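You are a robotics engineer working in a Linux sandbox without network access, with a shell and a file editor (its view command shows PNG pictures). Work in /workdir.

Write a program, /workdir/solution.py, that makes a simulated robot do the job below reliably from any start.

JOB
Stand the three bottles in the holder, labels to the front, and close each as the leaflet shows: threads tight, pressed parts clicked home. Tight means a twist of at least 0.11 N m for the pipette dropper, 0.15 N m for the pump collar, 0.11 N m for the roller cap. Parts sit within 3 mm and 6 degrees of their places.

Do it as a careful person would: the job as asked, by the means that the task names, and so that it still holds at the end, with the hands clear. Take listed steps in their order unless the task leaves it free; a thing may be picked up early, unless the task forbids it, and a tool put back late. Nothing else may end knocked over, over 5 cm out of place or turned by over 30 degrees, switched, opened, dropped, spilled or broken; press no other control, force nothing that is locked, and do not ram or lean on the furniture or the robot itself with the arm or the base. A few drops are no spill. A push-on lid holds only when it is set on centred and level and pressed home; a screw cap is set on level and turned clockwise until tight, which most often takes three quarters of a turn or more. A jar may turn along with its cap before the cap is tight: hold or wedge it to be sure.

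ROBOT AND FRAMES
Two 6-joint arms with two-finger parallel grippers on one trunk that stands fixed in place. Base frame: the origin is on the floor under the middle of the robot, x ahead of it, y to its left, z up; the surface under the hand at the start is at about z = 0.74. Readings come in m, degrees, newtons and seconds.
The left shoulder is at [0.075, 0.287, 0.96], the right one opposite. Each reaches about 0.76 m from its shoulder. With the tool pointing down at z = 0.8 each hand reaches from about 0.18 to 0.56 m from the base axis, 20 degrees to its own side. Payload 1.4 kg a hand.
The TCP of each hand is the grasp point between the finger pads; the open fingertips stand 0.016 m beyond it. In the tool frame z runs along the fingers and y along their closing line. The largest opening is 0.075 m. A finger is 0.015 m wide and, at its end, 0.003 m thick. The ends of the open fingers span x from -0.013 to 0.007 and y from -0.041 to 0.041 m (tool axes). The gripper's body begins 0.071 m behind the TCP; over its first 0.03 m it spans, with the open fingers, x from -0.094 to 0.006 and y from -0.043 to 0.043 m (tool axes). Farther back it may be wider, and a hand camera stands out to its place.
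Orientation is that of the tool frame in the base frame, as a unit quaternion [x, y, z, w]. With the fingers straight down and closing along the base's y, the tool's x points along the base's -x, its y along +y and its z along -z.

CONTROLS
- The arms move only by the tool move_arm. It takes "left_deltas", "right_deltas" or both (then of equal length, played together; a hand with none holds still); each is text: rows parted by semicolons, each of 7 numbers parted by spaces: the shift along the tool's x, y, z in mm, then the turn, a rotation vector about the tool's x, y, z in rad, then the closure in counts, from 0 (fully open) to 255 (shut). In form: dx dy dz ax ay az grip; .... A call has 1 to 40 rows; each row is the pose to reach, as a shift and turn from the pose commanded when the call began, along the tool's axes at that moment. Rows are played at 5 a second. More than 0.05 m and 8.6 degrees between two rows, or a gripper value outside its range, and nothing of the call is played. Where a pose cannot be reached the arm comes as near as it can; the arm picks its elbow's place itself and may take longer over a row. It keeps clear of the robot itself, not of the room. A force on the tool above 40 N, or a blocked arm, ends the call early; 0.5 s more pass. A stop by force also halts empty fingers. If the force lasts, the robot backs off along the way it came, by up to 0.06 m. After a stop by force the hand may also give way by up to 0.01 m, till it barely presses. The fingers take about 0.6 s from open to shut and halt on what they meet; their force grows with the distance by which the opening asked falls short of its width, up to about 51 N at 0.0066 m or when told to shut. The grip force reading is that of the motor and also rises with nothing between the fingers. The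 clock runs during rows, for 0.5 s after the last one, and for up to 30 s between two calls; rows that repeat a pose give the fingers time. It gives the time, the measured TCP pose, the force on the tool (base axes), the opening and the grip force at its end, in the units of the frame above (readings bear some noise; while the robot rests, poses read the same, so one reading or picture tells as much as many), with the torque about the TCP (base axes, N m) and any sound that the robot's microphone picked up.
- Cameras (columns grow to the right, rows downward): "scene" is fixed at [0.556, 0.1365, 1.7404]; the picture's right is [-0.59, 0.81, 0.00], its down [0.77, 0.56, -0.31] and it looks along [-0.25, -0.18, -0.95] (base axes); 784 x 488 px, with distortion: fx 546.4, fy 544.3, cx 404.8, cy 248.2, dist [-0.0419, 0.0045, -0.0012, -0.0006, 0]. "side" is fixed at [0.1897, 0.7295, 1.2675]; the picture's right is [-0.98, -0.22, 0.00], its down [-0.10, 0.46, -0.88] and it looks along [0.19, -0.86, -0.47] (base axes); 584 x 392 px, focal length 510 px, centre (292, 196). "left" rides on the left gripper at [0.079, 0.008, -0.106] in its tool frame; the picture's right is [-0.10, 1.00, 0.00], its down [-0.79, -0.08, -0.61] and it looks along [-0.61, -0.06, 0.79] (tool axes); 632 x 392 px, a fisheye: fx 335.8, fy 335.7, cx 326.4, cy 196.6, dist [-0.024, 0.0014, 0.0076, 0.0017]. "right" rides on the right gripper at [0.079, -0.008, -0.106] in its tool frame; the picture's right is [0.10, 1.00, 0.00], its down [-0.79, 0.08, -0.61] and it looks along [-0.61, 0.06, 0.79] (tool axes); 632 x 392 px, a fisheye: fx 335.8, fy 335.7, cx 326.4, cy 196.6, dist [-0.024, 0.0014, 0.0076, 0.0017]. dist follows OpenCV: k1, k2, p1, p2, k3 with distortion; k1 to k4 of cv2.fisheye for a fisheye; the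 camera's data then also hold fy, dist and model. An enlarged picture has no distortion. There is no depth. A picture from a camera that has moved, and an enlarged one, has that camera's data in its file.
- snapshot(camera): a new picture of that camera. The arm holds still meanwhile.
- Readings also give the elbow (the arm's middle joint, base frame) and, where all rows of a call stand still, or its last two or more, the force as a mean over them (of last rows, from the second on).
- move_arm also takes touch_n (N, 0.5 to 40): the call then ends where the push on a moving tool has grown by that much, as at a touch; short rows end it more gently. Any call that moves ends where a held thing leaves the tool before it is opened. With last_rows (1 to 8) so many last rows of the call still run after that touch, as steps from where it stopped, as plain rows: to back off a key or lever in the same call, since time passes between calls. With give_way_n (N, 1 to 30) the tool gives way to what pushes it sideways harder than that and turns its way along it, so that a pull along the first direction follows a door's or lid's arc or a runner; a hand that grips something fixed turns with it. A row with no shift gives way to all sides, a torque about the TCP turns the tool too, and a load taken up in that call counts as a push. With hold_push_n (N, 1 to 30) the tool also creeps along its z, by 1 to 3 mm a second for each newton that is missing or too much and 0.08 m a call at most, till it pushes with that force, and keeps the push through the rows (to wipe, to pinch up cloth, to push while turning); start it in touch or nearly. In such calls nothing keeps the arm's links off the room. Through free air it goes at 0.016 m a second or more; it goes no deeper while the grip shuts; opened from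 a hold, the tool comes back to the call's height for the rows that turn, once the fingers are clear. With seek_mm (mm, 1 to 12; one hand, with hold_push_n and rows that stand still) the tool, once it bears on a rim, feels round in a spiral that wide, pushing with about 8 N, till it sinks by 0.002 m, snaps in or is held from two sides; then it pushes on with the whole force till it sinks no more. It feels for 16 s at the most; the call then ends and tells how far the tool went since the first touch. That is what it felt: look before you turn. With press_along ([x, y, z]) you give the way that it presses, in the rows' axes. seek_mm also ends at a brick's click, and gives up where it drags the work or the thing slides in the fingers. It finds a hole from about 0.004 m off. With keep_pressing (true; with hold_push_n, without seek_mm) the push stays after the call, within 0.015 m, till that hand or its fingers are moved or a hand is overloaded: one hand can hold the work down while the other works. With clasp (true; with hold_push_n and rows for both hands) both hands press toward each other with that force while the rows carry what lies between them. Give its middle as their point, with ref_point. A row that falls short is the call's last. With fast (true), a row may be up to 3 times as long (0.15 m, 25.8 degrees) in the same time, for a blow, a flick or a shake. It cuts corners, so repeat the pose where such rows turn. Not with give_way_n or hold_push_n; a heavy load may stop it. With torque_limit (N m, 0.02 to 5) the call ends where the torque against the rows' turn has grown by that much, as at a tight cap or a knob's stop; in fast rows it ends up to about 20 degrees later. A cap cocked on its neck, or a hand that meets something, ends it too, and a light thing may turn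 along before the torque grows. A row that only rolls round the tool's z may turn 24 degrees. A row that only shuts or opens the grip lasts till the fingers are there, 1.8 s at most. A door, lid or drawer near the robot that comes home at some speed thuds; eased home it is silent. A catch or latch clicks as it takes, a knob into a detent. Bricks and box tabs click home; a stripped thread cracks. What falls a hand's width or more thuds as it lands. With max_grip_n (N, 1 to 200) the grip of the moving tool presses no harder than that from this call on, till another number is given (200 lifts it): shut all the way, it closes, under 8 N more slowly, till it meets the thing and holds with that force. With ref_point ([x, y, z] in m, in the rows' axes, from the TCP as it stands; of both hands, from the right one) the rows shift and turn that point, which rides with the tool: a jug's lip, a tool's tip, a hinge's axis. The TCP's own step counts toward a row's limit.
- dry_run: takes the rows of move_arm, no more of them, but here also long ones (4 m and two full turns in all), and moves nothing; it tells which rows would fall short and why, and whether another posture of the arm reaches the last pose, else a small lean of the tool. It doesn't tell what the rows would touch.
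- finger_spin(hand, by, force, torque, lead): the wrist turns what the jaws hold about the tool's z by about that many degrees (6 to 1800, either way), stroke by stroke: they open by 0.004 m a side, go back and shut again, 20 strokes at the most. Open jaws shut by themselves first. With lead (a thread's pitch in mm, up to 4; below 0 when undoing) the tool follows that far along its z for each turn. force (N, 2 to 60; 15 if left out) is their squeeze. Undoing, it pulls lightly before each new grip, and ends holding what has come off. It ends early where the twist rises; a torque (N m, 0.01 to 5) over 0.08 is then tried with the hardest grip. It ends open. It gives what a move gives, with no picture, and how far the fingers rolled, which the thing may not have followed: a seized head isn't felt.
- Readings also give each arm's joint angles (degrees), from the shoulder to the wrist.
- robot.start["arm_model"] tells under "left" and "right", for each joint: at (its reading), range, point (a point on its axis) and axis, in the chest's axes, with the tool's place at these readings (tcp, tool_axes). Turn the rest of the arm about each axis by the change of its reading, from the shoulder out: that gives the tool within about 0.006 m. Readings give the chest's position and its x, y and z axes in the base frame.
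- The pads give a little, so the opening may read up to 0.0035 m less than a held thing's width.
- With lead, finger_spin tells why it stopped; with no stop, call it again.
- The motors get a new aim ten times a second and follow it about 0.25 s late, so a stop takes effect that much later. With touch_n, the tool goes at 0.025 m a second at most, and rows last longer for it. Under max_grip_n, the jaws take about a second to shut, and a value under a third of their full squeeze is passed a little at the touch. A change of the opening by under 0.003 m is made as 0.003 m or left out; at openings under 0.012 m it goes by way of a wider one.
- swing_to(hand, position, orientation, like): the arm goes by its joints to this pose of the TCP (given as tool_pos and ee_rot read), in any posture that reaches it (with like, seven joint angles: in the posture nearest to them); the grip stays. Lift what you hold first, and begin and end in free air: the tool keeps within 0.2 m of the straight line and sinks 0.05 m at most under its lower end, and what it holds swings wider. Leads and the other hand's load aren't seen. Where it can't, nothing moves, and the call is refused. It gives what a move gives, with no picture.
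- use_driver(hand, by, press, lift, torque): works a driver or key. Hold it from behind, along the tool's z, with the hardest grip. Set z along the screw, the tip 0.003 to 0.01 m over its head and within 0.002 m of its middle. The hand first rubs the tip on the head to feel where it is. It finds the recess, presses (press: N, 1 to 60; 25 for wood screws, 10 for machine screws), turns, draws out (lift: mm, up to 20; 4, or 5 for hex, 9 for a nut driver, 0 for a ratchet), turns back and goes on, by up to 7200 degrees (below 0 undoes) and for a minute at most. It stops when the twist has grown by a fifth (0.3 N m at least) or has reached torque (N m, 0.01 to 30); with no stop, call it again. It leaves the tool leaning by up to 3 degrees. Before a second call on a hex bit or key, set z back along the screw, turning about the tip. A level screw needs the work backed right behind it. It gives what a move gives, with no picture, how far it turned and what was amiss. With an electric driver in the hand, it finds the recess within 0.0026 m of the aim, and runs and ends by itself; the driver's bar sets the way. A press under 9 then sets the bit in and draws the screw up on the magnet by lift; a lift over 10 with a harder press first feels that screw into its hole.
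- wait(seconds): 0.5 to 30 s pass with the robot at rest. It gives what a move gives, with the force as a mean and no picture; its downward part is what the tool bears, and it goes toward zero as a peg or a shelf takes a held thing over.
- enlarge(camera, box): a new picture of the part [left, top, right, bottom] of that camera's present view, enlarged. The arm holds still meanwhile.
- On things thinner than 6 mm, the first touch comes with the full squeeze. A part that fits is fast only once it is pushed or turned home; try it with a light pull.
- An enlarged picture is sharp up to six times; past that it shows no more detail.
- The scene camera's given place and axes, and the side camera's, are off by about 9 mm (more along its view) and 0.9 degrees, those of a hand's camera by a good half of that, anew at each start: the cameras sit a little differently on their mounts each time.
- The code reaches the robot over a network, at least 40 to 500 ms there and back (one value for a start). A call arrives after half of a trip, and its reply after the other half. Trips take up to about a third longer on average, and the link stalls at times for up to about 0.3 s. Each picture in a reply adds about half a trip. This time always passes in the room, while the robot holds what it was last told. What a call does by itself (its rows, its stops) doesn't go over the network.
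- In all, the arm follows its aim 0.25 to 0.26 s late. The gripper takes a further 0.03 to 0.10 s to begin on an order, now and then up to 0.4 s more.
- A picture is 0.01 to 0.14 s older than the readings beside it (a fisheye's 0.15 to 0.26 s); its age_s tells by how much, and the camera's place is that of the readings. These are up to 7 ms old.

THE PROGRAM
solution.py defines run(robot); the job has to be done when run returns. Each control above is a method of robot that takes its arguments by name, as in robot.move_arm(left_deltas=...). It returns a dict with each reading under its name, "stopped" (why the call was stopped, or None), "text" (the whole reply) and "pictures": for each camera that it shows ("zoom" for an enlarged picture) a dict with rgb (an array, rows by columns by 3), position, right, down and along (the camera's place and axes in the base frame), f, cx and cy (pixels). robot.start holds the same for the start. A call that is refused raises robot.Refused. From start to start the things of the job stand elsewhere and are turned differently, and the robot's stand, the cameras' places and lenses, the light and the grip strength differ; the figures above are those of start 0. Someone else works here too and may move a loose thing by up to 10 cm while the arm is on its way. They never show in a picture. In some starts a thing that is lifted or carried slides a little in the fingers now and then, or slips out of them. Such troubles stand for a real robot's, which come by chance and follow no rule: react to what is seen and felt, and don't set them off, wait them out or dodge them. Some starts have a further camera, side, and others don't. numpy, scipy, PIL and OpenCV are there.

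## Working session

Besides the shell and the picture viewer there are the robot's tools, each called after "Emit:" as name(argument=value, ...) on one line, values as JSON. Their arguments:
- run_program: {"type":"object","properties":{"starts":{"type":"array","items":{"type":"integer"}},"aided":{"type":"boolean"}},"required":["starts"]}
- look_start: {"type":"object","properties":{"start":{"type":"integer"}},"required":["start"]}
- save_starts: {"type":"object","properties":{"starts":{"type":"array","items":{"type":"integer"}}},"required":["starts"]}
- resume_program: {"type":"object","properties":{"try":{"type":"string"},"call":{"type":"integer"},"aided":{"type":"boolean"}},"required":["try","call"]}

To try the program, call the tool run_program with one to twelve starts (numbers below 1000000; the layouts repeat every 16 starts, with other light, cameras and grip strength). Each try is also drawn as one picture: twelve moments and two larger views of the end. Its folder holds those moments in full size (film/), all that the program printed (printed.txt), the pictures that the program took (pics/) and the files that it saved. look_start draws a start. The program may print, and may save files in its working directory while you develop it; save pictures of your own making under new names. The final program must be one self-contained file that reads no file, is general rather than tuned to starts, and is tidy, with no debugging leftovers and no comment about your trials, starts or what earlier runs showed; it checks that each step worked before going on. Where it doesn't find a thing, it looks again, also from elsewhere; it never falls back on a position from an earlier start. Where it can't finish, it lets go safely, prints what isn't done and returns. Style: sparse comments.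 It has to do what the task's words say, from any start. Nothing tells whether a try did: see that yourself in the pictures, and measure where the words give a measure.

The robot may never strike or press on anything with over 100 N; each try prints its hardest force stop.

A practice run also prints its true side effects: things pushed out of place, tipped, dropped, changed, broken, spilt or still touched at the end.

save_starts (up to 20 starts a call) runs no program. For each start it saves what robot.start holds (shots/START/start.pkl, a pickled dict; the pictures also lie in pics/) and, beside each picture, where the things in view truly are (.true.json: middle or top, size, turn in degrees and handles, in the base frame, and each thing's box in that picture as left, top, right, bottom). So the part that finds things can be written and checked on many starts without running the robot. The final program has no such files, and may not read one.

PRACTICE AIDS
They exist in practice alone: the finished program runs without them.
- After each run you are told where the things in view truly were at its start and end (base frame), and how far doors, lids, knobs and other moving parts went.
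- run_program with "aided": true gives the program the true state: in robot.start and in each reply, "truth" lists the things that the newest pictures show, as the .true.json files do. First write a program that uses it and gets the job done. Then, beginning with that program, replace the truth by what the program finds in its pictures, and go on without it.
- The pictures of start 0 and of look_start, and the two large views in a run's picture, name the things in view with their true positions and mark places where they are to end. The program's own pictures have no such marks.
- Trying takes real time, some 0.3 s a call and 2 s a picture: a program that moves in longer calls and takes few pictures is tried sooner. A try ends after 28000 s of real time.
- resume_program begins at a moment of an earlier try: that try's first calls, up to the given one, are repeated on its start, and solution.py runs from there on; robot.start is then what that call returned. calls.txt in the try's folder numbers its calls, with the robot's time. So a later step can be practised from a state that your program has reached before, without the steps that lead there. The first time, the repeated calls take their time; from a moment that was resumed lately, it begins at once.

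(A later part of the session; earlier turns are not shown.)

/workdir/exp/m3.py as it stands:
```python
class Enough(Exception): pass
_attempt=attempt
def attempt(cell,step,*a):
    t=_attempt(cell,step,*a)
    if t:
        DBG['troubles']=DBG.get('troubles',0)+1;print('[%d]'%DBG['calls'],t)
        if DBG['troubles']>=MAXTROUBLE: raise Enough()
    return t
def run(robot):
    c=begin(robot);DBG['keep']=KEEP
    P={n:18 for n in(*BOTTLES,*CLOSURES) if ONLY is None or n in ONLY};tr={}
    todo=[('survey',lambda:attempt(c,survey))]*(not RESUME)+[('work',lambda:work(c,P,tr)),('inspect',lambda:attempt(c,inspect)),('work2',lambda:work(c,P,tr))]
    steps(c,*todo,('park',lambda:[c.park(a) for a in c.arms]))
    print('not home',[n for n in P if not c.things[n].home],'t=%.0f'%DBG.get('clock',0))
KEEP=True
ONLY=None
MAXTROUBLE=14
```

```bash
cd /workdir && sed -i 's/^MAXTROUBLE=14/MAXTROUBLE=8/' exp/m3.py && python3 tools/mk.py exp/m3.py && cat exp/dev.py && cat tools/l.sh && cat src/a_base.py src/f_arm.py
```

```text
import base64, zlib, traceback
NAMES={'capping holder':'holder','dropper show bottle':'brown bottle','spray show bottle':'green bottle','roller show bottle':'blue bottle','spray pump':'pump','neck wiper':'wiper','pipette dropper':'dropper','pump collar':'collar','spray button':'button','spray cover':'cover','roller ball':'ball','roller cap':'cap','closure tray':'rack','show bottle tray':'white tray'}
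DBG['truth']={}
def TRUTH(n):
    t=DBG['truth'].get(n)
    return '' if t is None else '<%s %s y%d t%d>'%(n[:6],np.round(np.r_[t['centre'][:2],t['foot_top_z']]*1000).astype(int),t['yaw'],t['tilt'])
def truepose(t):
    n=NAMES[t['name']];c=np.array(t['centre'])*1000;R=rot_z(t['yaw']*DEG)
    if n=='holder': return pose([*c[:2],740],R)@pose([0,2,0])
    if n=='rack': return pose([*c[:2],744],R)@pose([0,72,0])
    if n=='white tray': return pose([*c[:2],744],R)
    if n=='dropper' and t['tilt']>30: return pose(c,rot_z((t['yaw']-90)*DEG)@rot([0,t['tilt']*DEG,0]))@pose([0,0,-49.5])
    return pose([*c[:2],808 if n=='pump' else 744],R)
def from_truth(cell):
    for n,t in DBG['truth'].items():
        th=cell.things[n];th.known=True;th.faces={0};th.put(cell.belief.room,truepose(t),doubt(1.5,.1,.1,.7) if n!='dropper' else doubt(2,2,3,0))
SKIP=('belief','cell','robot','solid','skin','hull','at','things','arms','frames','seats','holder')
def _enc(cell,v):
    if isinstance(v,list) and v and isinstance(v[0],Grasp): return []
    if isinstance(v,(Frame,Size)): return('@f',cell.belief.frames.index(v))
    if isinstance(v,Arm): return('@a',cell.arms.index(v))
    if isinstance(v,Grasp): return('#g',cell.arms.index(v.arm),v.part.name,HOLDS[v.part.name].index(v.hold),v.spin,v.lean)
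    return v
def _dec(cell,v):
    if isinstance(v,tuple) and len(v)==2 and isinstance(v[0],str) and v[0][0]=='@': return (cell.belief.frames if v[0]=='@f' else cell.arms)[v[1]]
    if isinstance(v,tuple) and len(v)==6 and v[0]=='#g': return Grasp(cell.arms[v[1]],cell.things[v[2]],HOLDS[v[2]][v[3]],v[4],v[5])
    return v
def state(cell):
    def d(o):
        o=dict(vars(o))
        if 'chain' in o: o['chain']=vars(o['chain'])
        if 'lens' in o: o['lens']={k:v for k,v in o['lens'].items() if k!='rgb'}
        return {k:_enc(cell,v) for k,v in o.items() if k not in SKIP}
    return dict(objs=[d(o) for o in[cell]+cell.arms+cell.belief.frames],cov=cell.belief.cov)
def restore(cell,S):
    fr=cell.belief.frames
    if len(S['objs'])<len(fr)+3:
        k=fr.index(cell.things['white tray']);new=fr[k:k+4];del fr[k:k+4];fr+=new;at=0
        for f in fr: n=f.at.stop-f.at.start;f.at=slice(at,at+n);at+=n
        cell.belief.cov[-14:]=cell.belief.cov[:,-14:]=0;cell.belief.cov[-1,-1]=cell.belief.cov[-8,-8]=4e-4
    for o,d in zip([cell]+cell.arms+cell.belief.frames,S['objs']):
        for k,v in d.items():
            if k=='chain': c=Chain.__new__(Chain);vars(c).update(v);v=c
            if k=='lens': v=dict(v,rgb=np.zeros((392,632,3),np.uint8))
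            if k!='held': setattr(o,k,_dec(cell,v))
    n=len(S['cov']);cell.belief.cov[:n,:n]=S['cov']
def MARK(tag):
    dbg('=====',tag,'t=%.0f'%DBG.get('clock',0),'real %.0f'%(time.time()-DBG['t0']));dump('mark',(tag,zlib.compress(pickle.dumps(state(DBG['cell'])))))
_call=Cell.call
def _logged(self,name,**k):
    DBG['calls']+=1;r=_call(self,name,**k);DBG['cell']=self
    if r.get('clock') is not None: DBG['clock']=r['clock']
    for t in r.get('truth') or[]:
        if t['name'] in NAMES: DBG['truth'][NAMES[t['name']]]=t
    extra=[l for l in r['text'].split('\n') if l and not l.startswith(('clock','left_','right_','chest','left joints','right joints','truth','stops so far'))]
    if name not in('enlarge','snapshot') and(extra or r['stopped']): dbg('  TEXT',str(extra)[:400])
    return r
Cell.call=_logged
def _flush():
    if DBG.get('pic') is not None:
        P=DBG['pic'];P['fits']=[(_name(s),T,g,[(_name(b),B) for b,B in bl]) for s,T,g,bl in DBG['draw']];dump('pic',P)
    DBG['pic']=None;DBG['draw']=[]
def _name(s):
    return('F',s.width/1.02,s.margin) if isinstance(s,Fingers) else([n for n in SHAPES if SHAPES[n] is s or LABELLED.get(n) is s]+['?'])[0]
_view=as_view
def as_view(p):
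    v=_view(p);_flush();DBG['npic']+=1;cv2.imwrite('p%03d.jpg'%DBG['npic'],np.asarray(p['rgb'])[:,:,::-1],[1,97,cv2.IMWRITE_JPEG_SAMPLING_FACTOR,cv2.IMWRITE_JPEG_SAMPLING_FACTOR_444])
    DBG['pic']=dict({k:v for k,v in p.items() if k!='rgb'},n=DBG['npic'],at=DBG['calls'],truth=dict(DBG['truth']),state=zlib.compress(pickle.dumps(state(DBG['cell']))) if DBG.get('keep') else None);dbg(' pic',DBG['npic'],'f %d'%p['f'])
    return v
def begin(robot):
    DBG['t0']=time.time()
    for t in robot.start.get('truth') or[]:
        if t['name'] in NAMES: DBG['truth'][NAMES[t['name']]]=t
    if RESUME:
        calls,start,S=pickle.loads(base64.b64decode(RESUME));now=robot.start
        class R:
            def __getattr__(s,k): return start if k=='start' else getattr(robot,k)
        cell=Cell(R());cell.robot=robot;restore(cell,pickle.loads(zlib.decompress(S)));DBG['calls']=0;DBG['base']=calls;dump('start',start)
    else:
        cell=Cell(robot);dump('start',{k:({c:dict(p,rgb=p['rgb'][:1,:1]) for c,p in v.items()} if k=='pictures' else v) for k,v in robot.start.items()})
    DBG['cell']=cell
    return cell
def steps(cell,*todo):
    for tag,f in todo:
        MARK(tag)
        try: f()
        except Exception as e:
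            dbg('FAILED',traceback.format_exc()[-700:]);print('FAILED',tag,repr(e));break
    MARK('end');_flush()
#!/bin/bash
# l.sh RUN.START from to [grep -v pattern] [width]
d=$(printf "runs/%03d_start%s" ${1%.*} ${1#*.})
awk -v a=$2 -v b=$3 '{ if (match($0,/^\[[0-9]+\]/)) n=substr($0,2,RLENGTH-2)+0; if(n>=a&&n<=b) print }' /workdir/$d/log.txt | grep -vE "${4:-ZZZ}" | sed -E 's/  +/ /g; s/\[ /[/g; s/ \]/]/g; s/ bottle//g; s/surprise/s/; s/ size -?[0-9.]+%//' | cut -c1-${5:-190}
"""Stands three show bottles in their holder and closes them as the leaflet shows."""
from contextlib import suppress
from itertools import product

import cv2
import numpy as np
from scipy import ndimage
from scipy.linalg import block_diag
from scipy.spatial import cKDTree
from scipy.spatial.transform import Rotation
import pickle, time, os  #D

# Lengths are in millimetres and angles in radians; poses are 4x4 matrices.
DEG = np.pi / 180
UP = np.array([0.0, 0.0, 1.0])
TABLE = 740.0
FINGERS_DOWN = np.diag([-1.0, 1.0, -1.0])

DBG = dict(text=[], pics=[], reads=[], calls=0, npic=0, draw=[])  #D
def dbg(*a):  #D
    np.set_printoptions(precision=2, suppress=True, linewidth=200)  #D
    with open('log.txt', 'a') as f: print('[%d]' % DBG['calls'], *[('%.3f' % x if isinstance(x, (float, np.floating)) else x) for x in a], file=f)  #D
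def dump(kind, x):  #D
    with open('log.pkl', 'ab') as f: pickle.dump((kind, DBG['calls'], x), f)  #D


class Failed(Exception):
    """A step didn't work."""


class Lost(Failed):
    """A thing wasn't found anywhere."""


class Stuck(Failed):
    """A thing can't be taken as long as the others stay where they are."""


# ---------------------------------------------------------------- geometry

def rot(v):
    return cv2.Rodrigues(np.asarray(v, float).reshape(3, 1))[0]


def rotvec(R):
    return Rotation.from_matrix(R[:3, :3]).as_rotvec()


def rot_z(a):
    return rot([0, 0, a])


def pose(p=(0, 0, 0), R=None):
    T = np.eye(4)
    T[:3, 3] = p
    if R is not None:
        T[:3, :3] = R
    return T


def inv(T):
    return pose(-T[:3, :3].T @ T[:3, 3], T[:3, :3].T)


def apply(T, P):
    return np.asarray(P, float) @ T[:3, :3].T + T[:3, 3]


def shifted(T, d):
    return pose(T[:3, 3] + d, T[:3, :3])


def raised(T, h):
    return shifted(T, h * UP)


def turned(T, v, about):
    R = rot(v)
    return pose(about - R @ about, R) @ T


def between(A, B, s):
    v = rotvec(B[:3, :3] @ A[:3, :3].T)
    return pose(A[:3, 3] + s * (B[:3, 3] - A[:3, 3]), rot(s * v) @ A[:3, :3])


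def twist(T):
    return np.r_[T[:3, 3], rotvec(T)]


def from_twist(x):
    return pose(x[:3], rot(x[3:]))


def adjoint(T):
    A = np.zeros((6, 6))
    A[:3, :3] = A[3:, 3:] = T[:3, :3]
    A[:3, 3:] = np.cross(T[:3, 3], T[:3, :3].T).T
    return A


def norm(v):
    return float(np.linalg.norm(v))


def unit(v):
    v = np.asarray(v, float)
    return v / np.maximum(np.linalg.norm(v, axis=-1, keepdims=True), 1e-12)


def wrap(a):
    return (a + np.pi) % (2 * np.pi) - np.pi


def bearing(v):
    return float(np.arctan2(v[1], v[0]))


def tool_pose(p, heading, lean=0.0):
    """Fingers down, the camera looking along heading; lean swings the fingertips that way."""
    return pose(p, rot_z(heading) @ rot([0, -lean, 0]) @ FINGERS_DOWN)


# ---------------------------------------------------------------- kinematics

class Chain:
    """One arm: base yaw, three pitch joints, wrist yaw and roll, with the same signs for both arms."""

    def __init__(self, model, chest):
        live = [i for i, a in enumerate(model["axis"]) if any(a)]
        self.live = live
        self.zero = np.array([0, 0, 90, 90, 90, 0]) * DEG
        at = np.array(model["at"])[live] * DEG
        self.points = (np.array(model["point"])[live] + chest) * 1000
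        self.axes = unit(np.array(model["axis"])[live])
        self.rest = pose((np.array(model["tcp"]) + chest) * 1000, np.array(model["tool_axes"]).T)
        rest, self.points, axes = self.frames(self.zero - at)
        self.rest = pose(rest[:3, 3], FINGERS_DOWN)
        self.sign = np.sign(axes.sum(1))
        self.axes = np.abs(np.round(axes))
        ends = (np.array(model["range"])[live] * DEG - self.zero[:, None]) * self.sign[:, None]
        self.low, self.high = ends.min(1), ends.max(1)
        self.base = self.points[0]

    def joints(self, reading):
        return (np.array(reading)[self.live] * DEG - self.zero) * self.sign

    def frames(self, q):
        T, points, axes = np.eye(4), [], []
        for p, a, angle in zip(self.points, self.axes, q):
            points.append(apply(T, p))
            axes.append(T[:3, :3] @ a)
            R = rot(a * angle)
            T = T @ pose(p - R @ p, R)
        return T @ self.rest, np.array(points), np.array(axes)

    def fk(self, q):
        return self.frames(q)[0]

    def jacobian(self, q):
        T, points, axes = self.frames(q)
        return np.vstack([np.cross(axes, T[:3, 3] - points).T, axes.T])

    def ik(self, T):
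        P = self.points
        wrist0 = np.array([P[5, 0], P[5, 1], P[4, 2]])
        wrist = apply(T @ inv(self.rest), wrist0) - P[0]
        yaw = bearing(wrist)
        R = rot_z(-yaw) @ T[:3, :3] @ FINGERS_DOWN
        pitch, side = np.arctan2(R[0, 2], R[2, 2]), -np.arcsin(np.clip(R[1, 2], -1, 1))
        roll = np.arctan2(R[1, 0], R[1, 1])
        d = rot_z(-yaw) @ wrist + P[0] - rot([0, pitch, 0]) @ (wrist0 - P[3]) - P[1]
        upper, fore = P[2] - P[1], P[3] - P[2]
        a, b = norm(upper), norm(fore)
        c = (d[0] ** 2 + d[2] ** 2 - a * a - b * b) / (2 * a * b)
        if abs(c) > 1:
            return None
        bend = np.arccos(c)
        shoulder = np.arctan2(d[0], d[2]) - np.arctan2(b * np.sin(bend), a + b * c)
        elbow = bend - np.arctan2(fore[0], fore[2])
        return np.array([yaw, shoulder, elbow, pitch - shoulder - elbow, side, roll])

    def room(self, q):
        """How far the joints are from their ends and the elbow from being stretched."""
        return float(min((q - self.low).min(), (self.high - q).min(), q[2] + 62 * DEG))
# ---------------------------------------------------------------- the arms

# Half the width of each joint's dead band, and each joint's stiffness in N mm per radian.
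FRICTION = np.array([0.35, 1.2, 1.0, 0.8, 0.6, 0.65]) * DEG
STIFFNESS = np.array([80.0, 80.0, 80.0, 10.0, 10.0, 10.0]) * 1000
LEAD = np.array([0.35, 1.45, 0.95, 1.0, 0.7, 0.65]) * DEG
SAG = np.array([0, 0.2, 0.2, 0, 0, 0]) * DEG
BOTTLE_WEIGHT = 0.9
SHOULDER_ONLY = np.eye(6)[1]
WRIST, WRIST_AND_SHOULDER, ALL_BUT_ENDS = [3, 4], [1, 3, 4], [1, 2, 3, 4]
WIDEST = 75.0


class Arm:
    """One arm. Its moves are lists of joint angles, as read; the belief says where those truly put the hand."""

    def __init__(self, cell, side, start):
        self.cell, self.side = cell, side
        self.chain = Chain(start["arm_model"][side], np.array(start["chest position"]))
        self.lens = start["pictures"][side]
        self.joints = Joints(cell.belief, self.chain, self.angles(start))
        self.mount = inv(self.chain.fk(self.q)) @ camera_pose(self.lens)
        self.tool = Frame(cell.belief, self.joints, np.eye(4), doubt(0.5, 0.7, 0.3, 0.3))
        self.tool.size = Size(cell.belief, 0.004)
        self.camera = Frame(cell.belief, self.tool, self.mount, doubt(4.5, 6.5, 0.7, 0.7))
        self.width = start[side + "_width"] * 1000
        self.opening = WIDEST
        self.aim = None
        self.drift = np.zeros(6)
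        self.grasp = None
        self.knows_fingers = False

    @property
    def q(self):
        return self.joints.q

    @property
    def held(self):
        return self.grasp and self.grasp.part

    def angles(self, reply):
        """The joint readings, sharpened by the tool's reading."""
        q = self.chain.joints(reply[self.side + "_joint angles"])
        T, J = self.chain.fk(q), self.chain.jacobian(q)
        R = Rotation.from_quat(reply[self.side + "_ee_rot"]).as_matrix()
        off = np.r_[np.array(reply[self.side + "_tool_pos"]) * 1000 - T[:3, 3], rotvec(R @ T[:3, :3].T)]
        JW = J.T / np.repeat([0.07, 0.0008], 3) ** 2
        return q + np.linalg.solve(JW @ J + np.eye(6) / (0.035 * DEG) ** 2, JW @ off)

    def note(self, reply):
        self.joints.moved_to(self.angles(reply))
        self.width = reply[self.side + "_width"] * 1000
        self.squeeze = reply[self.side + "_finger_force"]  #D
        self.force = np.array(reply[self.side + "_force"], float)
        self.torque = np.array(reply[self.side + "_wrist_torque"], float)

    def solve(self, T):
        """The joint readings at which the tool is truly at T."""
        q = self.chain.ik(inv(self.joints.origin()) @ T @ inv(self.tool.local))
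        return None if q is None else q - self.joints.offsets()

    def reach(self, T):
        q = self.solve(T)
        if q is None or self.chain.room(q) < -6 * DEG:
            raise Failed("the %s arm can't reach" % self.side)
        return q

    def tool_at(self, q):
        return self.joints.origin() @ self.chain.fk(q + self.joints.offsets()) @ self.tool.local

    def take_aim(self):
        """Rows count from the pose last commanded, which is unknown at the start and after a stop of either arm."""
        T = self.chain.fk(self.q)
        self.aim = self.q
        with suppress(Failed):
            self.cell.call("swing_to", hand=self.side, position=list(T[:3, 3] / 1000),
                           orientation=list(Rotation.from_matrix(T[:3, :3]).as_quat()))

    def split(self, a, b, scale):
        """The way from one aim to the next, in steps that are short enough for a row each."""
        step = twist(inv(self.chain.fk(a)) @ self.chain.fk(b))
        n = int(max(norm(step[:3]) / 47, norm(step[3:]) / (8.2 * DEG)) / scale) + 1
        stops = np.linspace(a, b, n + 1)
        return [b] if n == 1 else [q for ends in zip(stops, stops[1:]) for q in self.split(*ends, scale)]

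    def play(self, aims, openings=None, **options):
        """Sends the motors through the aims."""
        if self.aim is None:
            self.take_aim()
        rows, last = [], self.aim
        for q, opening in zip(aims, openings or [self.opening] * len(aims)):
            q = np.clip(q, self.chain.low + 0.2 * DEG, self.chain.high - 0.2 * DEG)
            rows += [(stop, opening) for stop in self.split(last, q, 3 if options.get("fast") else 1)]
            last = q
        for first in range(0, len(rows), 40):
            back, text = inv(self.chain.fk(self.aim)), []
            for q, self.opening in rows[first:first + 40]:
                closure = round(255 * (1 - self.opening / WIDEST))
                text.append("%.3f %.3f %.3f %.6f %.6f %.6f %d" % (*twist(back @ self.chain.fk(q)), closure))
            reply = self.cell.call("move_arm", **{self.side + "_deltas": "; ".join(text)}, **options)
            self.aim = q
            dump('move', (self.side, np.array([r[0] for r in rows[first:first + 40]]), self.q, self.force, self.torque, self.width, options, reply['stopped']))  #D
            if reply["stopped"] or "out of reach" in reply["text"]:
                for arm in self.cell.arms:
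                    arm.aim = None
                raise Failed("the %s arm was stopped: %s" % (self.side, reply["stopped"] or "out of reach"))

    def aim_for(self, q, push=0.0):
        """The aim that holds the joints at q, with what the hand carries, and makes the tool push down so."""
        weight = BOTTLE_WEIGHT if self.held and self.held.name in BOTTLES else 0.0
        return q - SAG + self.chain.jacobian(q)[2] * (weight - push) / STIFFNESS

    def led(self, path, push=0.0):
        """Aims that run ahead of each moving joint by its friction."""
        at, aim, aims = self.q, self.q, []
        for q in path:
            moves = np.abs(q - at) > 0.15 * DEG
            aim = np.where(moves, q + LEAD * np.sign(q - at), aim)
            at = np.where(moves, q, at)
            aims.append(self.aim_for(aim, push))
        return aims

    def follow(self, path):
        aims, self.drift = self.led(path), np.zeros(6)
        if aims:
            self.play(aims + aims[-1:])

    def settle(self, q, joints):
        """Rocks some joints about q less and less, so that they stop amid their dead bands; the others stay."""
        rocked = np.isin(np.arange(6), joints)
        rocking = rocked * FRICTION * [0, 1, -1, -1, 1, 0]
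        sizes = np.linspace(3.2, 1.05, 14) if joints == WRIST else np.linspace(3.8, 1.3, 20)
        middle = self.aim_for(np.where(rocked, q, self.q)) - self.drift
        self.play([middle + size * (-1) ** i * rocking for i, size in enumerate([*sizes, 0, 0])], fast=True)
        self.joints.forget(1.0, np.array([0, 1, 1, 0, 0, 1]), 0.4)
        shaken = rocked if joints == WRIST else np.isin(np.arange(6), ALL_BUT_ENDS)
        self.drift += 0.5 * np.clip(self.q - q, -0.7 * DEG, 0.7 * DEG) * shaken
        dbg('  settle', joints, (self.q - q) / DEG)  #D

    def nudged(self, point, target, free):
        """Joint angles that bring a point of the tool to the target, or to its height, by some joints only."""
        q = self.q.copy()
        for _ in range(4):
            at = apply(self.tool_at(q), point)
            J = np.array([apply(self.tool_at(q + 1e-4 * np.eye(6)[j]), point) - at for j in free]).T / 1e-4
            q[free] += np.linalg.lstsq(J[-len(free):], (target - at)[-len(free):], rcond=0.02)[0]
        return q

    def steps(self, a, b, step):
        """Joint angles evenly between two postures."""
        x = twist(inv(self.chain.fk(a)) @ self.chain.fk(b))
        n = int(max(norm(x[:3]) / step, norm(x[3:]) / (7.5 * DEG)) + 0.9)
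        return [a + (b - a) * (i + 1) / n for i in range(n)]

    def line(self, T, step=12.0):
        """Joint angles along the straight way to T."""
        A = self.tool.pose()
        x = twist(inv(A) @ T)
        n = int(max(norm(x[:3]) / step, norm(x[3:]) / (6 * DEG))) + 1
        return [self.reach(between(A, T, (i + 1) / n)) for i in range(n)]

    def picture(self, point, span):
        """An enlarged picture that is about span wide at the point."""
        x, y, z = apply(inv(self.camera.pose()), point)
        size = np.array(self.lens["rgb"].shape[1::-1])
        angle = np.arctan2(np.hypot(x, y), z)
        bent = angle * (1 + np.polyval([*self.lens["dist"][::-1], 0], angle ** 2))
        middle = self.lens["f"] * bent * unit([x, y]) + [self.lens["cx"], self.lens["cy"]]
        share = np.clip(2 * self.lens["f"] * np.arctan(span / 2 / norm([x, y, z])) / size[0], 1 / 6, 0.75)
        half = size * share / 2
        middle = np.clip(middle, [half[0], 8], size - [half[0], 8])
        half[1] = min(half[1], middle[1], size[1] - middle[1])
        box = [int(v) for v in (*(middle - half), *(middle + half))]
        for _ in range(2):
            picture = self.cell.call("enlarge", camera=self.side, box=box)["pictures"]["zoom"]
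            if norm((camera_pose(picture) - self.chain.fk(self.q) @ self.mount)[:3, 3]) < 2.2:
                break
            dbg('  STILL MOVING', (camera_pose(picture) - self.chain.fk(self.q) @ self.mount)[:3, 3])  #D
            self.cell.call("wait", seconds=0.5)
        return as_view(picture)
```

Emit:
run_program(starts=[1001,1006], aided=true)

```text
start 1001: the program ran to its end; ended at 1175 s after 538 calls; force stops 0; side effects: none; picture: runs/044_start1001/film.png
truly, at the start (base frame, m): capping holder middle [0.469, -0.193, 0.758], turned 124.0 degrees; dropper show bottle middle [0.517, 0.06, 0.781], turned -88.0 degrees; spray show bottle middle [0.444, 0.142, 0.781], turned -88.0 degrees; roller show bottle middle [0.519, 0.144, 0.781], turned -88.0 degrees; spray pump middle [0.486, -0.453, 0.789], turned -93.0 degrees; neck wiper middle [0.423, -0.363, 0.75], turned -93.0 degrees; pipette dropper middle [0.358, -0.434, 0.756], turned -3.0 degrees; pump collar middle [0.418, -0.463, 0.751], turned -93.0 degrees; spray button middle [0.348, -0.409, 0.751], turned -93.0 degrees; spray cover middle [0.377, 0.139, 0.767], turned -88.0 degrees; roller ball middle [0.421, -0.413, 0.755], turned -93.0 degrees; roller cap middle [0.402, 0.056, 0.759], turned -88.0 degrees; show bottle tray middle [0.45, 0.1, 0.745], turned -88.0 degrees; closure tray middle [0.416, -0.413, 0.774], turned -93.0 degrees; show bottle leaflet middle [0.689, -0.291, 0.873], turned -90.0 degrees
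truly, at the end (base frame, m): capping holder middle [0.469, -0.193, 0.758], turned 124.0 degrees; dropper show bottle middle [0.501, -0.249, 0.791], turned 121.0 degrees; spray show bottle middle [0.465, -0.195, 0.791], turned 124.0 degrees; roller show bottle middle [0.43, -0.142, 0.791], turned 121.0 degrees; spray pump middle [0.465, -0.195, 0.809], turned -65.0 degrees; neck wiper middle [0.501, -0.249, 0.827], turned -81.0 degrees; pipette dropper middle [0.501, -0.249, 0.815], turned 14.0 degrees; pump collar middle [0.465, -0.195, 0.827], turned -85.0 degrees; spray button middle [0.465, -0.195, 0.85], turned -60.0 degrees; spray cover middle [0.465, -0.195, 0.84], turned -134.0 degrees; roller ball middle [0.43, -0.142, 0.831], turned -70.0 degrees; roller cap middle [0.43, -0.142, 0.832], turned -116.0 degrees
not home [] t=1174

start 1006: the program ran to its end; ended at 1054 s after 566 calls; force stops 0; side effects: none; picture: runs/044_start1006/film.png
truly, at the start (base frame, m): capping holder middle [0.522, -0.071, 0.758], turned 150.0 degrees; dropper show bottle middle [0.582, 0.172, 0.781], turned -78.0 degrees; spray show bottle middle [0.496, 0.239, 0.781], turned -78.0 degrees; roller show bottle middle [0.569, 0.255, 0.781], turned -78.0 degrees; spray pump middle [0.542, -0.306, 0.789], turned -90.0 degrees; neck wiper middle [0.475, -0.22, 0.75], turned -90.0 degrees; pipette dropper middle [0.484, -0.446, 0.753], turned 116.0 degrees; pump collar middle [0.475, -0.32, 0.751], turned -90.0 degrees; spray button middle [0.402, -0.27, 0.751], turned -90.0 degrees; spray cover middle [0.43, 0.224, 0.767], turned -78.0 degrees; roller ball middle [0.475, -0.27, 0.755], turned -90.0 degrees; roller cap middle [0.47, 0.147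, 0.759], turned -78.0 degrees; closure tray middle [0.47, -0.27, 0.774], turned -90.0 degrees
truly, at the end (base frame, m): capping holder middle [0.522, -0.071, 0.758], turned 150.0 degrees; dropper show bottle middle [0.576, -0.106, 0.791], turned 148.0 degrees; spray show bottle middle [0.52, -0.074, 0.791], turned 150.0 degrees; roller show bottle middle [0.465, -0.043, 0.791], turned 148.0 degrees; spray pump middle [0.519, -0.074, 0.809], turned -47.0 degrees; neck wiper middle [0.576, -0.106, 0.827], turned -84.0 degrees; pipette dropper middle [0.576, -0.106, 0.815], turned -159.0 degrees; pump collar middle [0.52, -0.074, 0.827], turned -37.0 degrees; spray button middle [0.519, -0.074, 0.85], turned -69.0 degrees; spray cover middle [0.52, -0.074, 0.84], turned -109.0 degrees; roller ball middle [0.465, -0.043, 0.831], turned -53.0 degrees; roller cap middle [0.465, -0.043, 0.832], turned -100.0 degrees
not home [] t=1054
```

```bash
cd /workdir && ls runs/043_start1006/pics | head -8; cat runs/043_start1006/pics/$(ls runs/043_start1006/pics | grep json | sed -n 10p); echo; sed -n '100,130p' runs/043_start1006/calls.txt | tr '\n' ';'; cat src/h_cell.py src/d_belief.py
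```

```text
000_left.json
000_left.png
000_right.json
000_right.png
000_scene.json
000_scene.png
000_side.json
000_side.png
{"position": [0.3607, -0.3276, 1.0895], "right": [0.0133, 0.9997, 0.0214], "down": [0.6901, -0.0247, 0.7233], "along": [0.7236, 0.0053, -0.6902], "f": 1214.2, "cx": 750.1, "cy": 951.1, "age_s": 0.239}
100 207.5 s enlarge;101 209.4 s move_arm;102 210.6 s move_arm;103 210.7 s enlarge;104 218.7 s move_arm;105 218.8 s enlarge;106 221.2 s move_arm;107 222.3 s move_arm;108 223.7 s move_arm;109 224.9 s move_arm;110 225.0 s enlarge;111 229.6 s move_arm;112 229.7 s enlarge;113 231.4 s move_arm;114 236.4 s move_arm;115 236.5 s enlarge;116 237.8 s move_arm;117 242.8 s move_arm;118 242.9 s enlarge;119 244.3 s move_arm;120 249.3 s move_arm;121 249.3 s enlarge;122 250.7 s move_arm;123 255.7 s move_arm;124 255.8 s enlarge;125 257.1 s move_arm;126 262.1 s move_arm;127 262.2 s enlarge;128 263.5 s move_arm;129 268.5 s move_arm;130 268.6 s enlarge;# ---------------------------------------------------------------- the cell

class Cell:
    """The robot and what is known of the things before it."""

    def __init__(self, robot):
        self.robot = robot
        self.belief = Belief()
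        self.arms = [Arm(self, side, robot.start) for side in ("left", "right")]
        self.things = {name: Thing(self.belief, name) for name in SHAPES}
        self.seats = {name: seat_of(self.things, name) for name in HOLDS}
        self.holder = self.things["holder"]
        self.clicked = False

    def call(self, name, **arguments):
        try:
            reply = getattr(self.robot, name)(**arguments)
        except self.robot.Refused as refusal:
            raise Failed("%s was refused: %s" % (name, refusal))
        if reply.get("clock") is not None:
            for arm in self.arms:
                arm.note(reply)
        heard = reply["text"].partition("heard")[2]
        self.clicked |= "snap" in heard or "click" in heard
        return reply

    def known(self):
        return [thing for thing in self.things.values() if thing.known]

    def trays(self):
        return [thing for thing in self.known() if "tray" in thing.name]

    def room(self, *without):
        return Room(self.things.values(), without)

    def in_tray(self, point, margin=0.0):
        return any((np.abs(apply(inv(t.pose()), point)[:2]) < TRAY_HALF - margin).all() for t in self.trays())

    def spots(self, part, own):
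        """Roomy places to put a part down at, in the trays and on the table between them, those near its seat first."""
        room, seat = self.room(*[part] * own), self.seats[part.name].pose()[:3, 3]
        others = cKDTree(room.points[:, :2])
        spots = [np.r_[part.centre()[:2], part.bottom()]] if own and part.loose() else []
        grids = [(apply(tray.pose(), [[x, y, 0] for x in range(-48, 49, 16) for y in range(-72, 73, 16)]), 42, 3)
                 for tray in self.trays()]
        table = np.array([[x, y, TABLE] for x in range(280, 660, 15) for y in range(-540, 541, 15)])
        table = [p for p in table[others.query(table[:, :2])[0] > 30] if room.within(p) > 20 and not self.in_tray(p)]
        for grid, ample, count in grids + [(np.array(table), 70, 5)] * bool(table):
            worth = np.minimum(others.query(grid[:, :2])[0], ample) - np.linalg.norm(grid - seat, axis=1) / 30
            for _ in range(count):
                spots += [grid[worth.argmax()]] * int(np.isfinite(worth.max()))
                worth[np.linalg.norm(grid - spots[-1], axis=1) < ample + 3] = -np.inf
        return spots

    # Seeing

    def blockers(self, arm, but=None):
        back = inv(arm.camera.pose())
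        things = [(t.solid, back @ t.pose()) for t in self.known() if t is not but]
        return things + [(Fingers(arm.width, 0.6), inv(arm.camera.local))]

    def sight(self, view, arm, thing, slips=()):
        return Sighting(view, arm.camera, thing, thing.solid, self.blockers(arm, thing), slips)

    def slide(self, arm, across=1.2, scale=1.0):
        """How the held part may have slid in the fingers, mostly down, and turned in them."""
        down = -arm.tool.pose()[2, :3] * [1, 0, 1]
        shift = np.diag([across, 0.3 * scale, across]) ** 2 + 16 * np.outer(down, down)
        in_hand = block_diag(shift, np.diag(np.array([2 * scale, 9, 2]) * scale * DEG) ** 2)
        return about(arm.held.local, np.array([0, 0, TIP - 3]), in_hand) + doubt(0, 0, 0, 7 * scale)

    def slip(self, thing):
        """How a thing at rest may have moved unseen."""
        if thing.name in FIXTURES:
            return doubt(1, 0, 0, 0.5) if thing is self.holder else doubt(3, 0, 0, 1.5)
        if thing.loose():
            cov = doubt(4, 1.5, 5, 8)
        else:
            cov = doubt(0.4, 0, 0.4, 1) if thing.home else doubt(0.5, 2.5, 1.5, 1)
        return about(thing.pose(), thing.centre(), cov)

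    def see(self, view, arm, thing, least=0.45):
        best = self.sight(view, arm, thing)
        if thing is arm.held:
            ways = [[(thing, self.slide(arm))]] + [[(thing, self.slide(arm, 7, 2))]] * (best.support < least)
        else:
            ways = [[(thing, self.slip(thing))] + [(arm.joints, Joints.JOLT)] * (not view.anchored)]
        for slips in ways:
            if best.support < least + 0.15 or best.surprise > 3.5:
                moved = self.sight(view, arm, thing, slips)
                if moved.beats(best, least) and (thing is not arm.held or moved.fit.weakest > 0.27):
                    best = moved
        if best.support >= least:
            best.learn()
            view.anchored |= thing.home and best.support > 0.6 and best.fit.weakest > 0.3 and best.fit.count > 60
        else: dbg('  NOT SEEN', thing.name, *getattr(best, 'note', ())[2:])  #D
        return best.support >= least

    def look(self, arm, point, span, *things):
        view = arm.picture(point, span)
        return [self.see(view, arm, thing) for thing in things]

    def look_at_fingers(self, arm):
        if not arm.knows_fingers:
            view = arm.picture(apply(arm.tool.pose(), [0, 0, -15]), 200)
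            sighting = Sighting(view, arm.camera, arm.tool, Fingers(arm.width))
            arm.knows_fingers = sighting.support > 0.6
            if arm.knows_fingers:
                sighting.learn()

    # Going about

    def hand_points(self, arm, q):
        T = arm.tool_at(q)
        held = [apply(T @ arm.held.local, arm.held.hull)] if arm.held else []
        return np.vstack([hand_corners(T, arm.opening).reshape(-1, 3), *held])

    def lifted(self, arm, q, level, straight=True):
        """The posture raised until all of the hand is above the level: straight up where the arm reaches."""
        rise = level - self.hand_points(arm, q)[:, 2].min()
        higher = arm.solve(raised(arm.tool_at(q), rise)) if straight and rise > 0 else None
        if higher is not None and arm.chain.room(higher) > 0:
            return higher
        for _ in range(60):
            if self.hand_points(arm, q)[:, 2].min() >= level:
                break
            q = q - DEG * SHOULDER_ONLY
        return q

    def off_leaflet(self, arm, q, room):
        gap = room.leaflet_gap(self.hand_points(arm, q))
        nearer = arm.solve(shifted(arm.tool_at(q), [gap, 0, 0])) if gap < 0 else None
        return q if nearer is None or arm.chain.room(nearer) < 0 else nearer

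    def travel(self, arm, goal, opening=None):
        """Goes up, across above all things, and down to the goal."""
        room = self.room()
        level = max([t.top() for t in self.known() if t is not arm.held] + [TABLE + 87]) + 14
        start, end = self.lifted(arm, arm.q, level), self.lifted(arm, goal, level)
        across = [self.off_leaflet(arm, self.lifted(arm, q, level - 2, False), room) for q in arm.steps(start, end, 34)]
        up, down = arm.steps(arm.q, start, 24), arm.steps(end, goal, 20)
        aims = arm.led(up + across + down + [goal])
        arm.play(aims, [arm.opening] * len(up) + [opening or arm.opening] * (len(aims) - len(up)))

    def park(self, arm):
        q = np.array([np.sign(arm.chain.base[1]) * 32, 0, 8, -98, 0, 0]) * DEG
        if np.abs(arm.q - q).max() > 4 * DEG:
            self.travel(arm, q)

    def make_way(self, arm):
        self.park(self.arms[arm is self.arms[0]])
# ---------------------------------------------------------------- keeping track

def doubt(xy, z, tilt, yaw):
    """The covariance of a pose in its own frame, from millimetres and degrees."""
    return np.diag(np.array([xy, xy, z, tilt * DEG, tilt * DEG, yaw * DEG]) ** 2)


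def about(T, point, cov):
    """A covariance that is given in the room's axes at a point, as one of the pose T."""
    A = adjoint(inv(T) @ pose(point))
    return A @ cov @ A.T


class Belief:
    """One Kalman filter over the poses of the arms, their cameras and the things."""

    def __init__(self):
        self.frames = []
        self.cov = np.zeros((0, 0))
        self.room = Frame(self, None, np.eye(4), np.zeros((6, 6)))

    def add(self, frame, cov):
        self.frames.append(frame)
        self.cov = block_diag(self.cov, cov)
        return slice(len(self.cov) - len(cov), len(self.cov))

    def relative(self, a, b):
        """The pose of b in a, its derivative by the state, and its covariance."""
        T = b.pose()
        H = adjoint(inv(T)) @ (b.jacobian() - a.jacobian())
        return inv(a.pose()) @ T, H, H @ self.cov @ H.T

    def update(self, H, info, pull):
        gain = self.cov @ H.T @ np.linalg.inv(np.eye(len(H)) + info @ H @ self.cov @ H.T)
        self.cov = self.cov - gain @ info @ H @ self.cov
        self.cov = (self.cov + self.cov.T) / 2
        step = gain @ pull
        for frame in self.frames:
            frame.correct(step[frame.at])

    def assume(self, H, residual, sigma):
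        info = np.diag(1 / np.square(sigma))
        self.update(H, info, info @ residual)


class Frame:
    """An uncertain pose that rides on a parent."""

    def __init__(self, belief, parent, local, cov):
        self.belief, self.parent, self.local = belief, parent, local
        self.at = belief.add(self, cov)

    def pose(self):
        return self.local if self.parent is None else self.parent.pose() @ self.local

    def place(self):
        return self.pose()[:3, 3]

    def jacobian(self):
        J = np.zeros((6, len(self.belief.cov))) if self.parent is None else self.parent.jacobian()
        J[:, self.at] += adjoint(self.pose())
        return J

    def correct(self, step):
        self.local = self.local @ from_twist(step)

    def loosen(self, cov):
        self.belief.cov[self.at, self.at] += cov

    def put(self, parent, local, cov):
        self.parent, self.local = parent, local
        self.belief.cov[self.at] = self.belief.cov[:, self.at] = 0
        self.loosen(cov)

    def attach(self, parent):
        """Changes the parent and keeps all that is known."""
        self.local, H, _ = self.belief.relative(parent, self)
        self.parent = parent
        A = np.eye(len(self.belief.cov))
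        A[self.at] = H
        self.belief.cov = A @ self.belief.cov @ A.T

    def rename_axes(self, turn, point=(0, 0, 0)):
        T, A = turned(np.eye(4), turn, np.array(point)), np.eye(len(self.belief.cov))
        self.local, A[self.at, self.at] = self.local @ T, adjoint(inv(T))
        self.belief.cov = A @ self.belief.cov @ A.T


class Size:
    """By what share something looks bigger than its solid. One picture can't tell that from its being nearer."""

    def __init__(self, belief, sigma):
        self.share = 0.0
        self.at = belief.add(self, np.array([[sigma ** 2]]))

    def correct(self, step):
        self.share += step[0]


class Joints(Frame):
    """An arm's end. Each joint is read off by a lasting error, by one that wanders with the posture, and by its play."""

    ERRORS = np.array([[1.2, 1.2, 1.2, 2.0, 2.0, 2.0],
                       [0.08, 0.12, 0.12, 0.3, 0.35, 0.25],
                       [0.15, 0.03, 0.03, 0.45, 0.4, 0.3]]) * DEG
    JOLT = np.diag((ERRORS * [[0], [2.5], [2]]).ravel() ** 2)

    def __init__(self, belief, chain, q):
        self.chain, self.q, self.errors = chain, q, np.zeros((3, 6))
        self.foot = Frame(belief, belief.room, pose(chain.base), doubt(2, 3, 0.3, 0.3))
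        super().__init__(belief, self.foot, None, np.diag(self.ERRORS.ravel() ** 2))

    def origin(self):
        return self.foot.pose() @ pose(-self.chain.base)

    def offsets(self):
        """The errors that will still hold after a move."""
        return self.errors[:2].sum(0)

    def pose(self):
        return self.origin() @ self.chain.fk(self.q + self.errors.sum(0))

    def jacobian(self):
        _, points, axes = self.chain.frames(self.q + self.errors.sum(0))
        J = self.foot.jacobian()
        J[:, self.at] = np.tile(adjoint(self.origin()) @ np.c_[np.cross(points, axes), axes].T, 3)
        return J

    def correct(self, step):
        self.errors = self.errors + step.reshape(3, 6)

    def forget(self, wandering, play, scale=1.0):
        """Keeps these shares of what is known of the two errors that change."""
        keep, cov = np.r_[np.ones(6), np.full(6, wandering), play], self.belief.cov
        cov[self.at] *= keep[:, None]
        cov[:, self.at] *= keep
        self.loosen(np.diag((1 - keep ** 2) * (scale * self.ERRORS.ravel()) ** 2))
        self.errors = self.errors * keep.reshape(3, 6)

    def moved_to(self, q):
        self.forget(np.exp(-norm(q - self.q) / 0.7), np.abs(q - self.q) < 0.3 * DEG)
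        self.q = q


class Sighting:
    """What a picture shows of a solid where its frame is thought to be. Slips are frames that may have moved
    unseen, each with a covariance."""

    def __init__(self, view, camera, frame, solid, blockers=(), slips=()):
        self.frame, self.slips, self.support, self.surprise = frame, slips, 0.0, 0.0
        T, H, _ = frame.belief.relative(camera, frame)
        H[:3, frame.size.at] += inv(T)[:3, 3:]
        T[:3, 3] /= 1 + frame.size.share
        cov = H @ frame.belief.cov @ H.T + doubt(0.1, 0.1, 0.1, 0.1)
        cov += sum(H[:, slipped.at] @ slip @ H[:, slipped.at].T for slipped, slip in slips)
        middle, radius = bounds(solid)
        centre = apply(T, middle)
        if centre[2] < 30 or not view.shows(view.project(centre), -radius * view.f / centre[2] / 2):
            return
        self.fit = fit = view.search(solid, T, cov, blockers)
        ray, pixel = unit(centre) @ T[:3, :3], centre[2] / view.f
        floor = doubt(0.2 * pixel, 0.2 * pixel, *[np.hypot(0.25 * pixel / radius / DEG, 0.08)] * 2)
        floor[:3, :3] += np.outer(ray, ray) * (norm(centre) * (0.25 * pixel / radius + 0.0008)) ** 2
        A, prior = adjoint(pose(middle)), np.linalg.inv(cov)
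        soften = np.linalg.inv(np.eye(6) + fit.info @ A @ floor @ A.T)
        info, pull = soften @ fit.info, soften @ (fit.info + prior / 2) @ twist(inv(T) @ fit.T)
        step = np.linalg.solve(prior + info, pull)
        self.surprise, self.lesson = np.sqrt(step @ prior @ step), (H, info, pull)
        if fit.count >= (45 if slips else 15) and self.surprise < 7 and (norm(step[:3]) < 13 or fit.weakest > 0.2):
            self.support = fit.support
        self.note = ('  fit', getattr(frame, 'name', 'fingers'), 'SLIP' * bool(slips), 'sup %.2f weak %.2f n %d surprise %.1f' % (fit.support, fit.weakest, fit.count, self.surprise), np.r_[step[:3], step[3:] / DEG], 'size %.1f%%' % (100 * frame.size.share))  #D
        self.drawn = [solid, fit.T, False, blockers]; DBG['draw'].append(self.drawn)  #D

    def beats(self, other, least):
        """A fit counts for less if it is of less of the outline, or is less likely than another that would do."""
        share = min(1.0, self.fit.count / other.fit.count / 0.85) if self.support and other.support else 1.0
        margin = 0.06 + 0.02 * (self.surprise ** 2 - other.surprise ** 2) * (other.support >= least)
        return self.support * share > other.support + max(margin, -0.02)

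    def learn(self):
        self.drawn[2] = True; dbg(*self.note)  #D
        for slipped, slip in self.slips:
            slipped.loosen(slip)
        self.frame.belief.update(*self.lesson)
```

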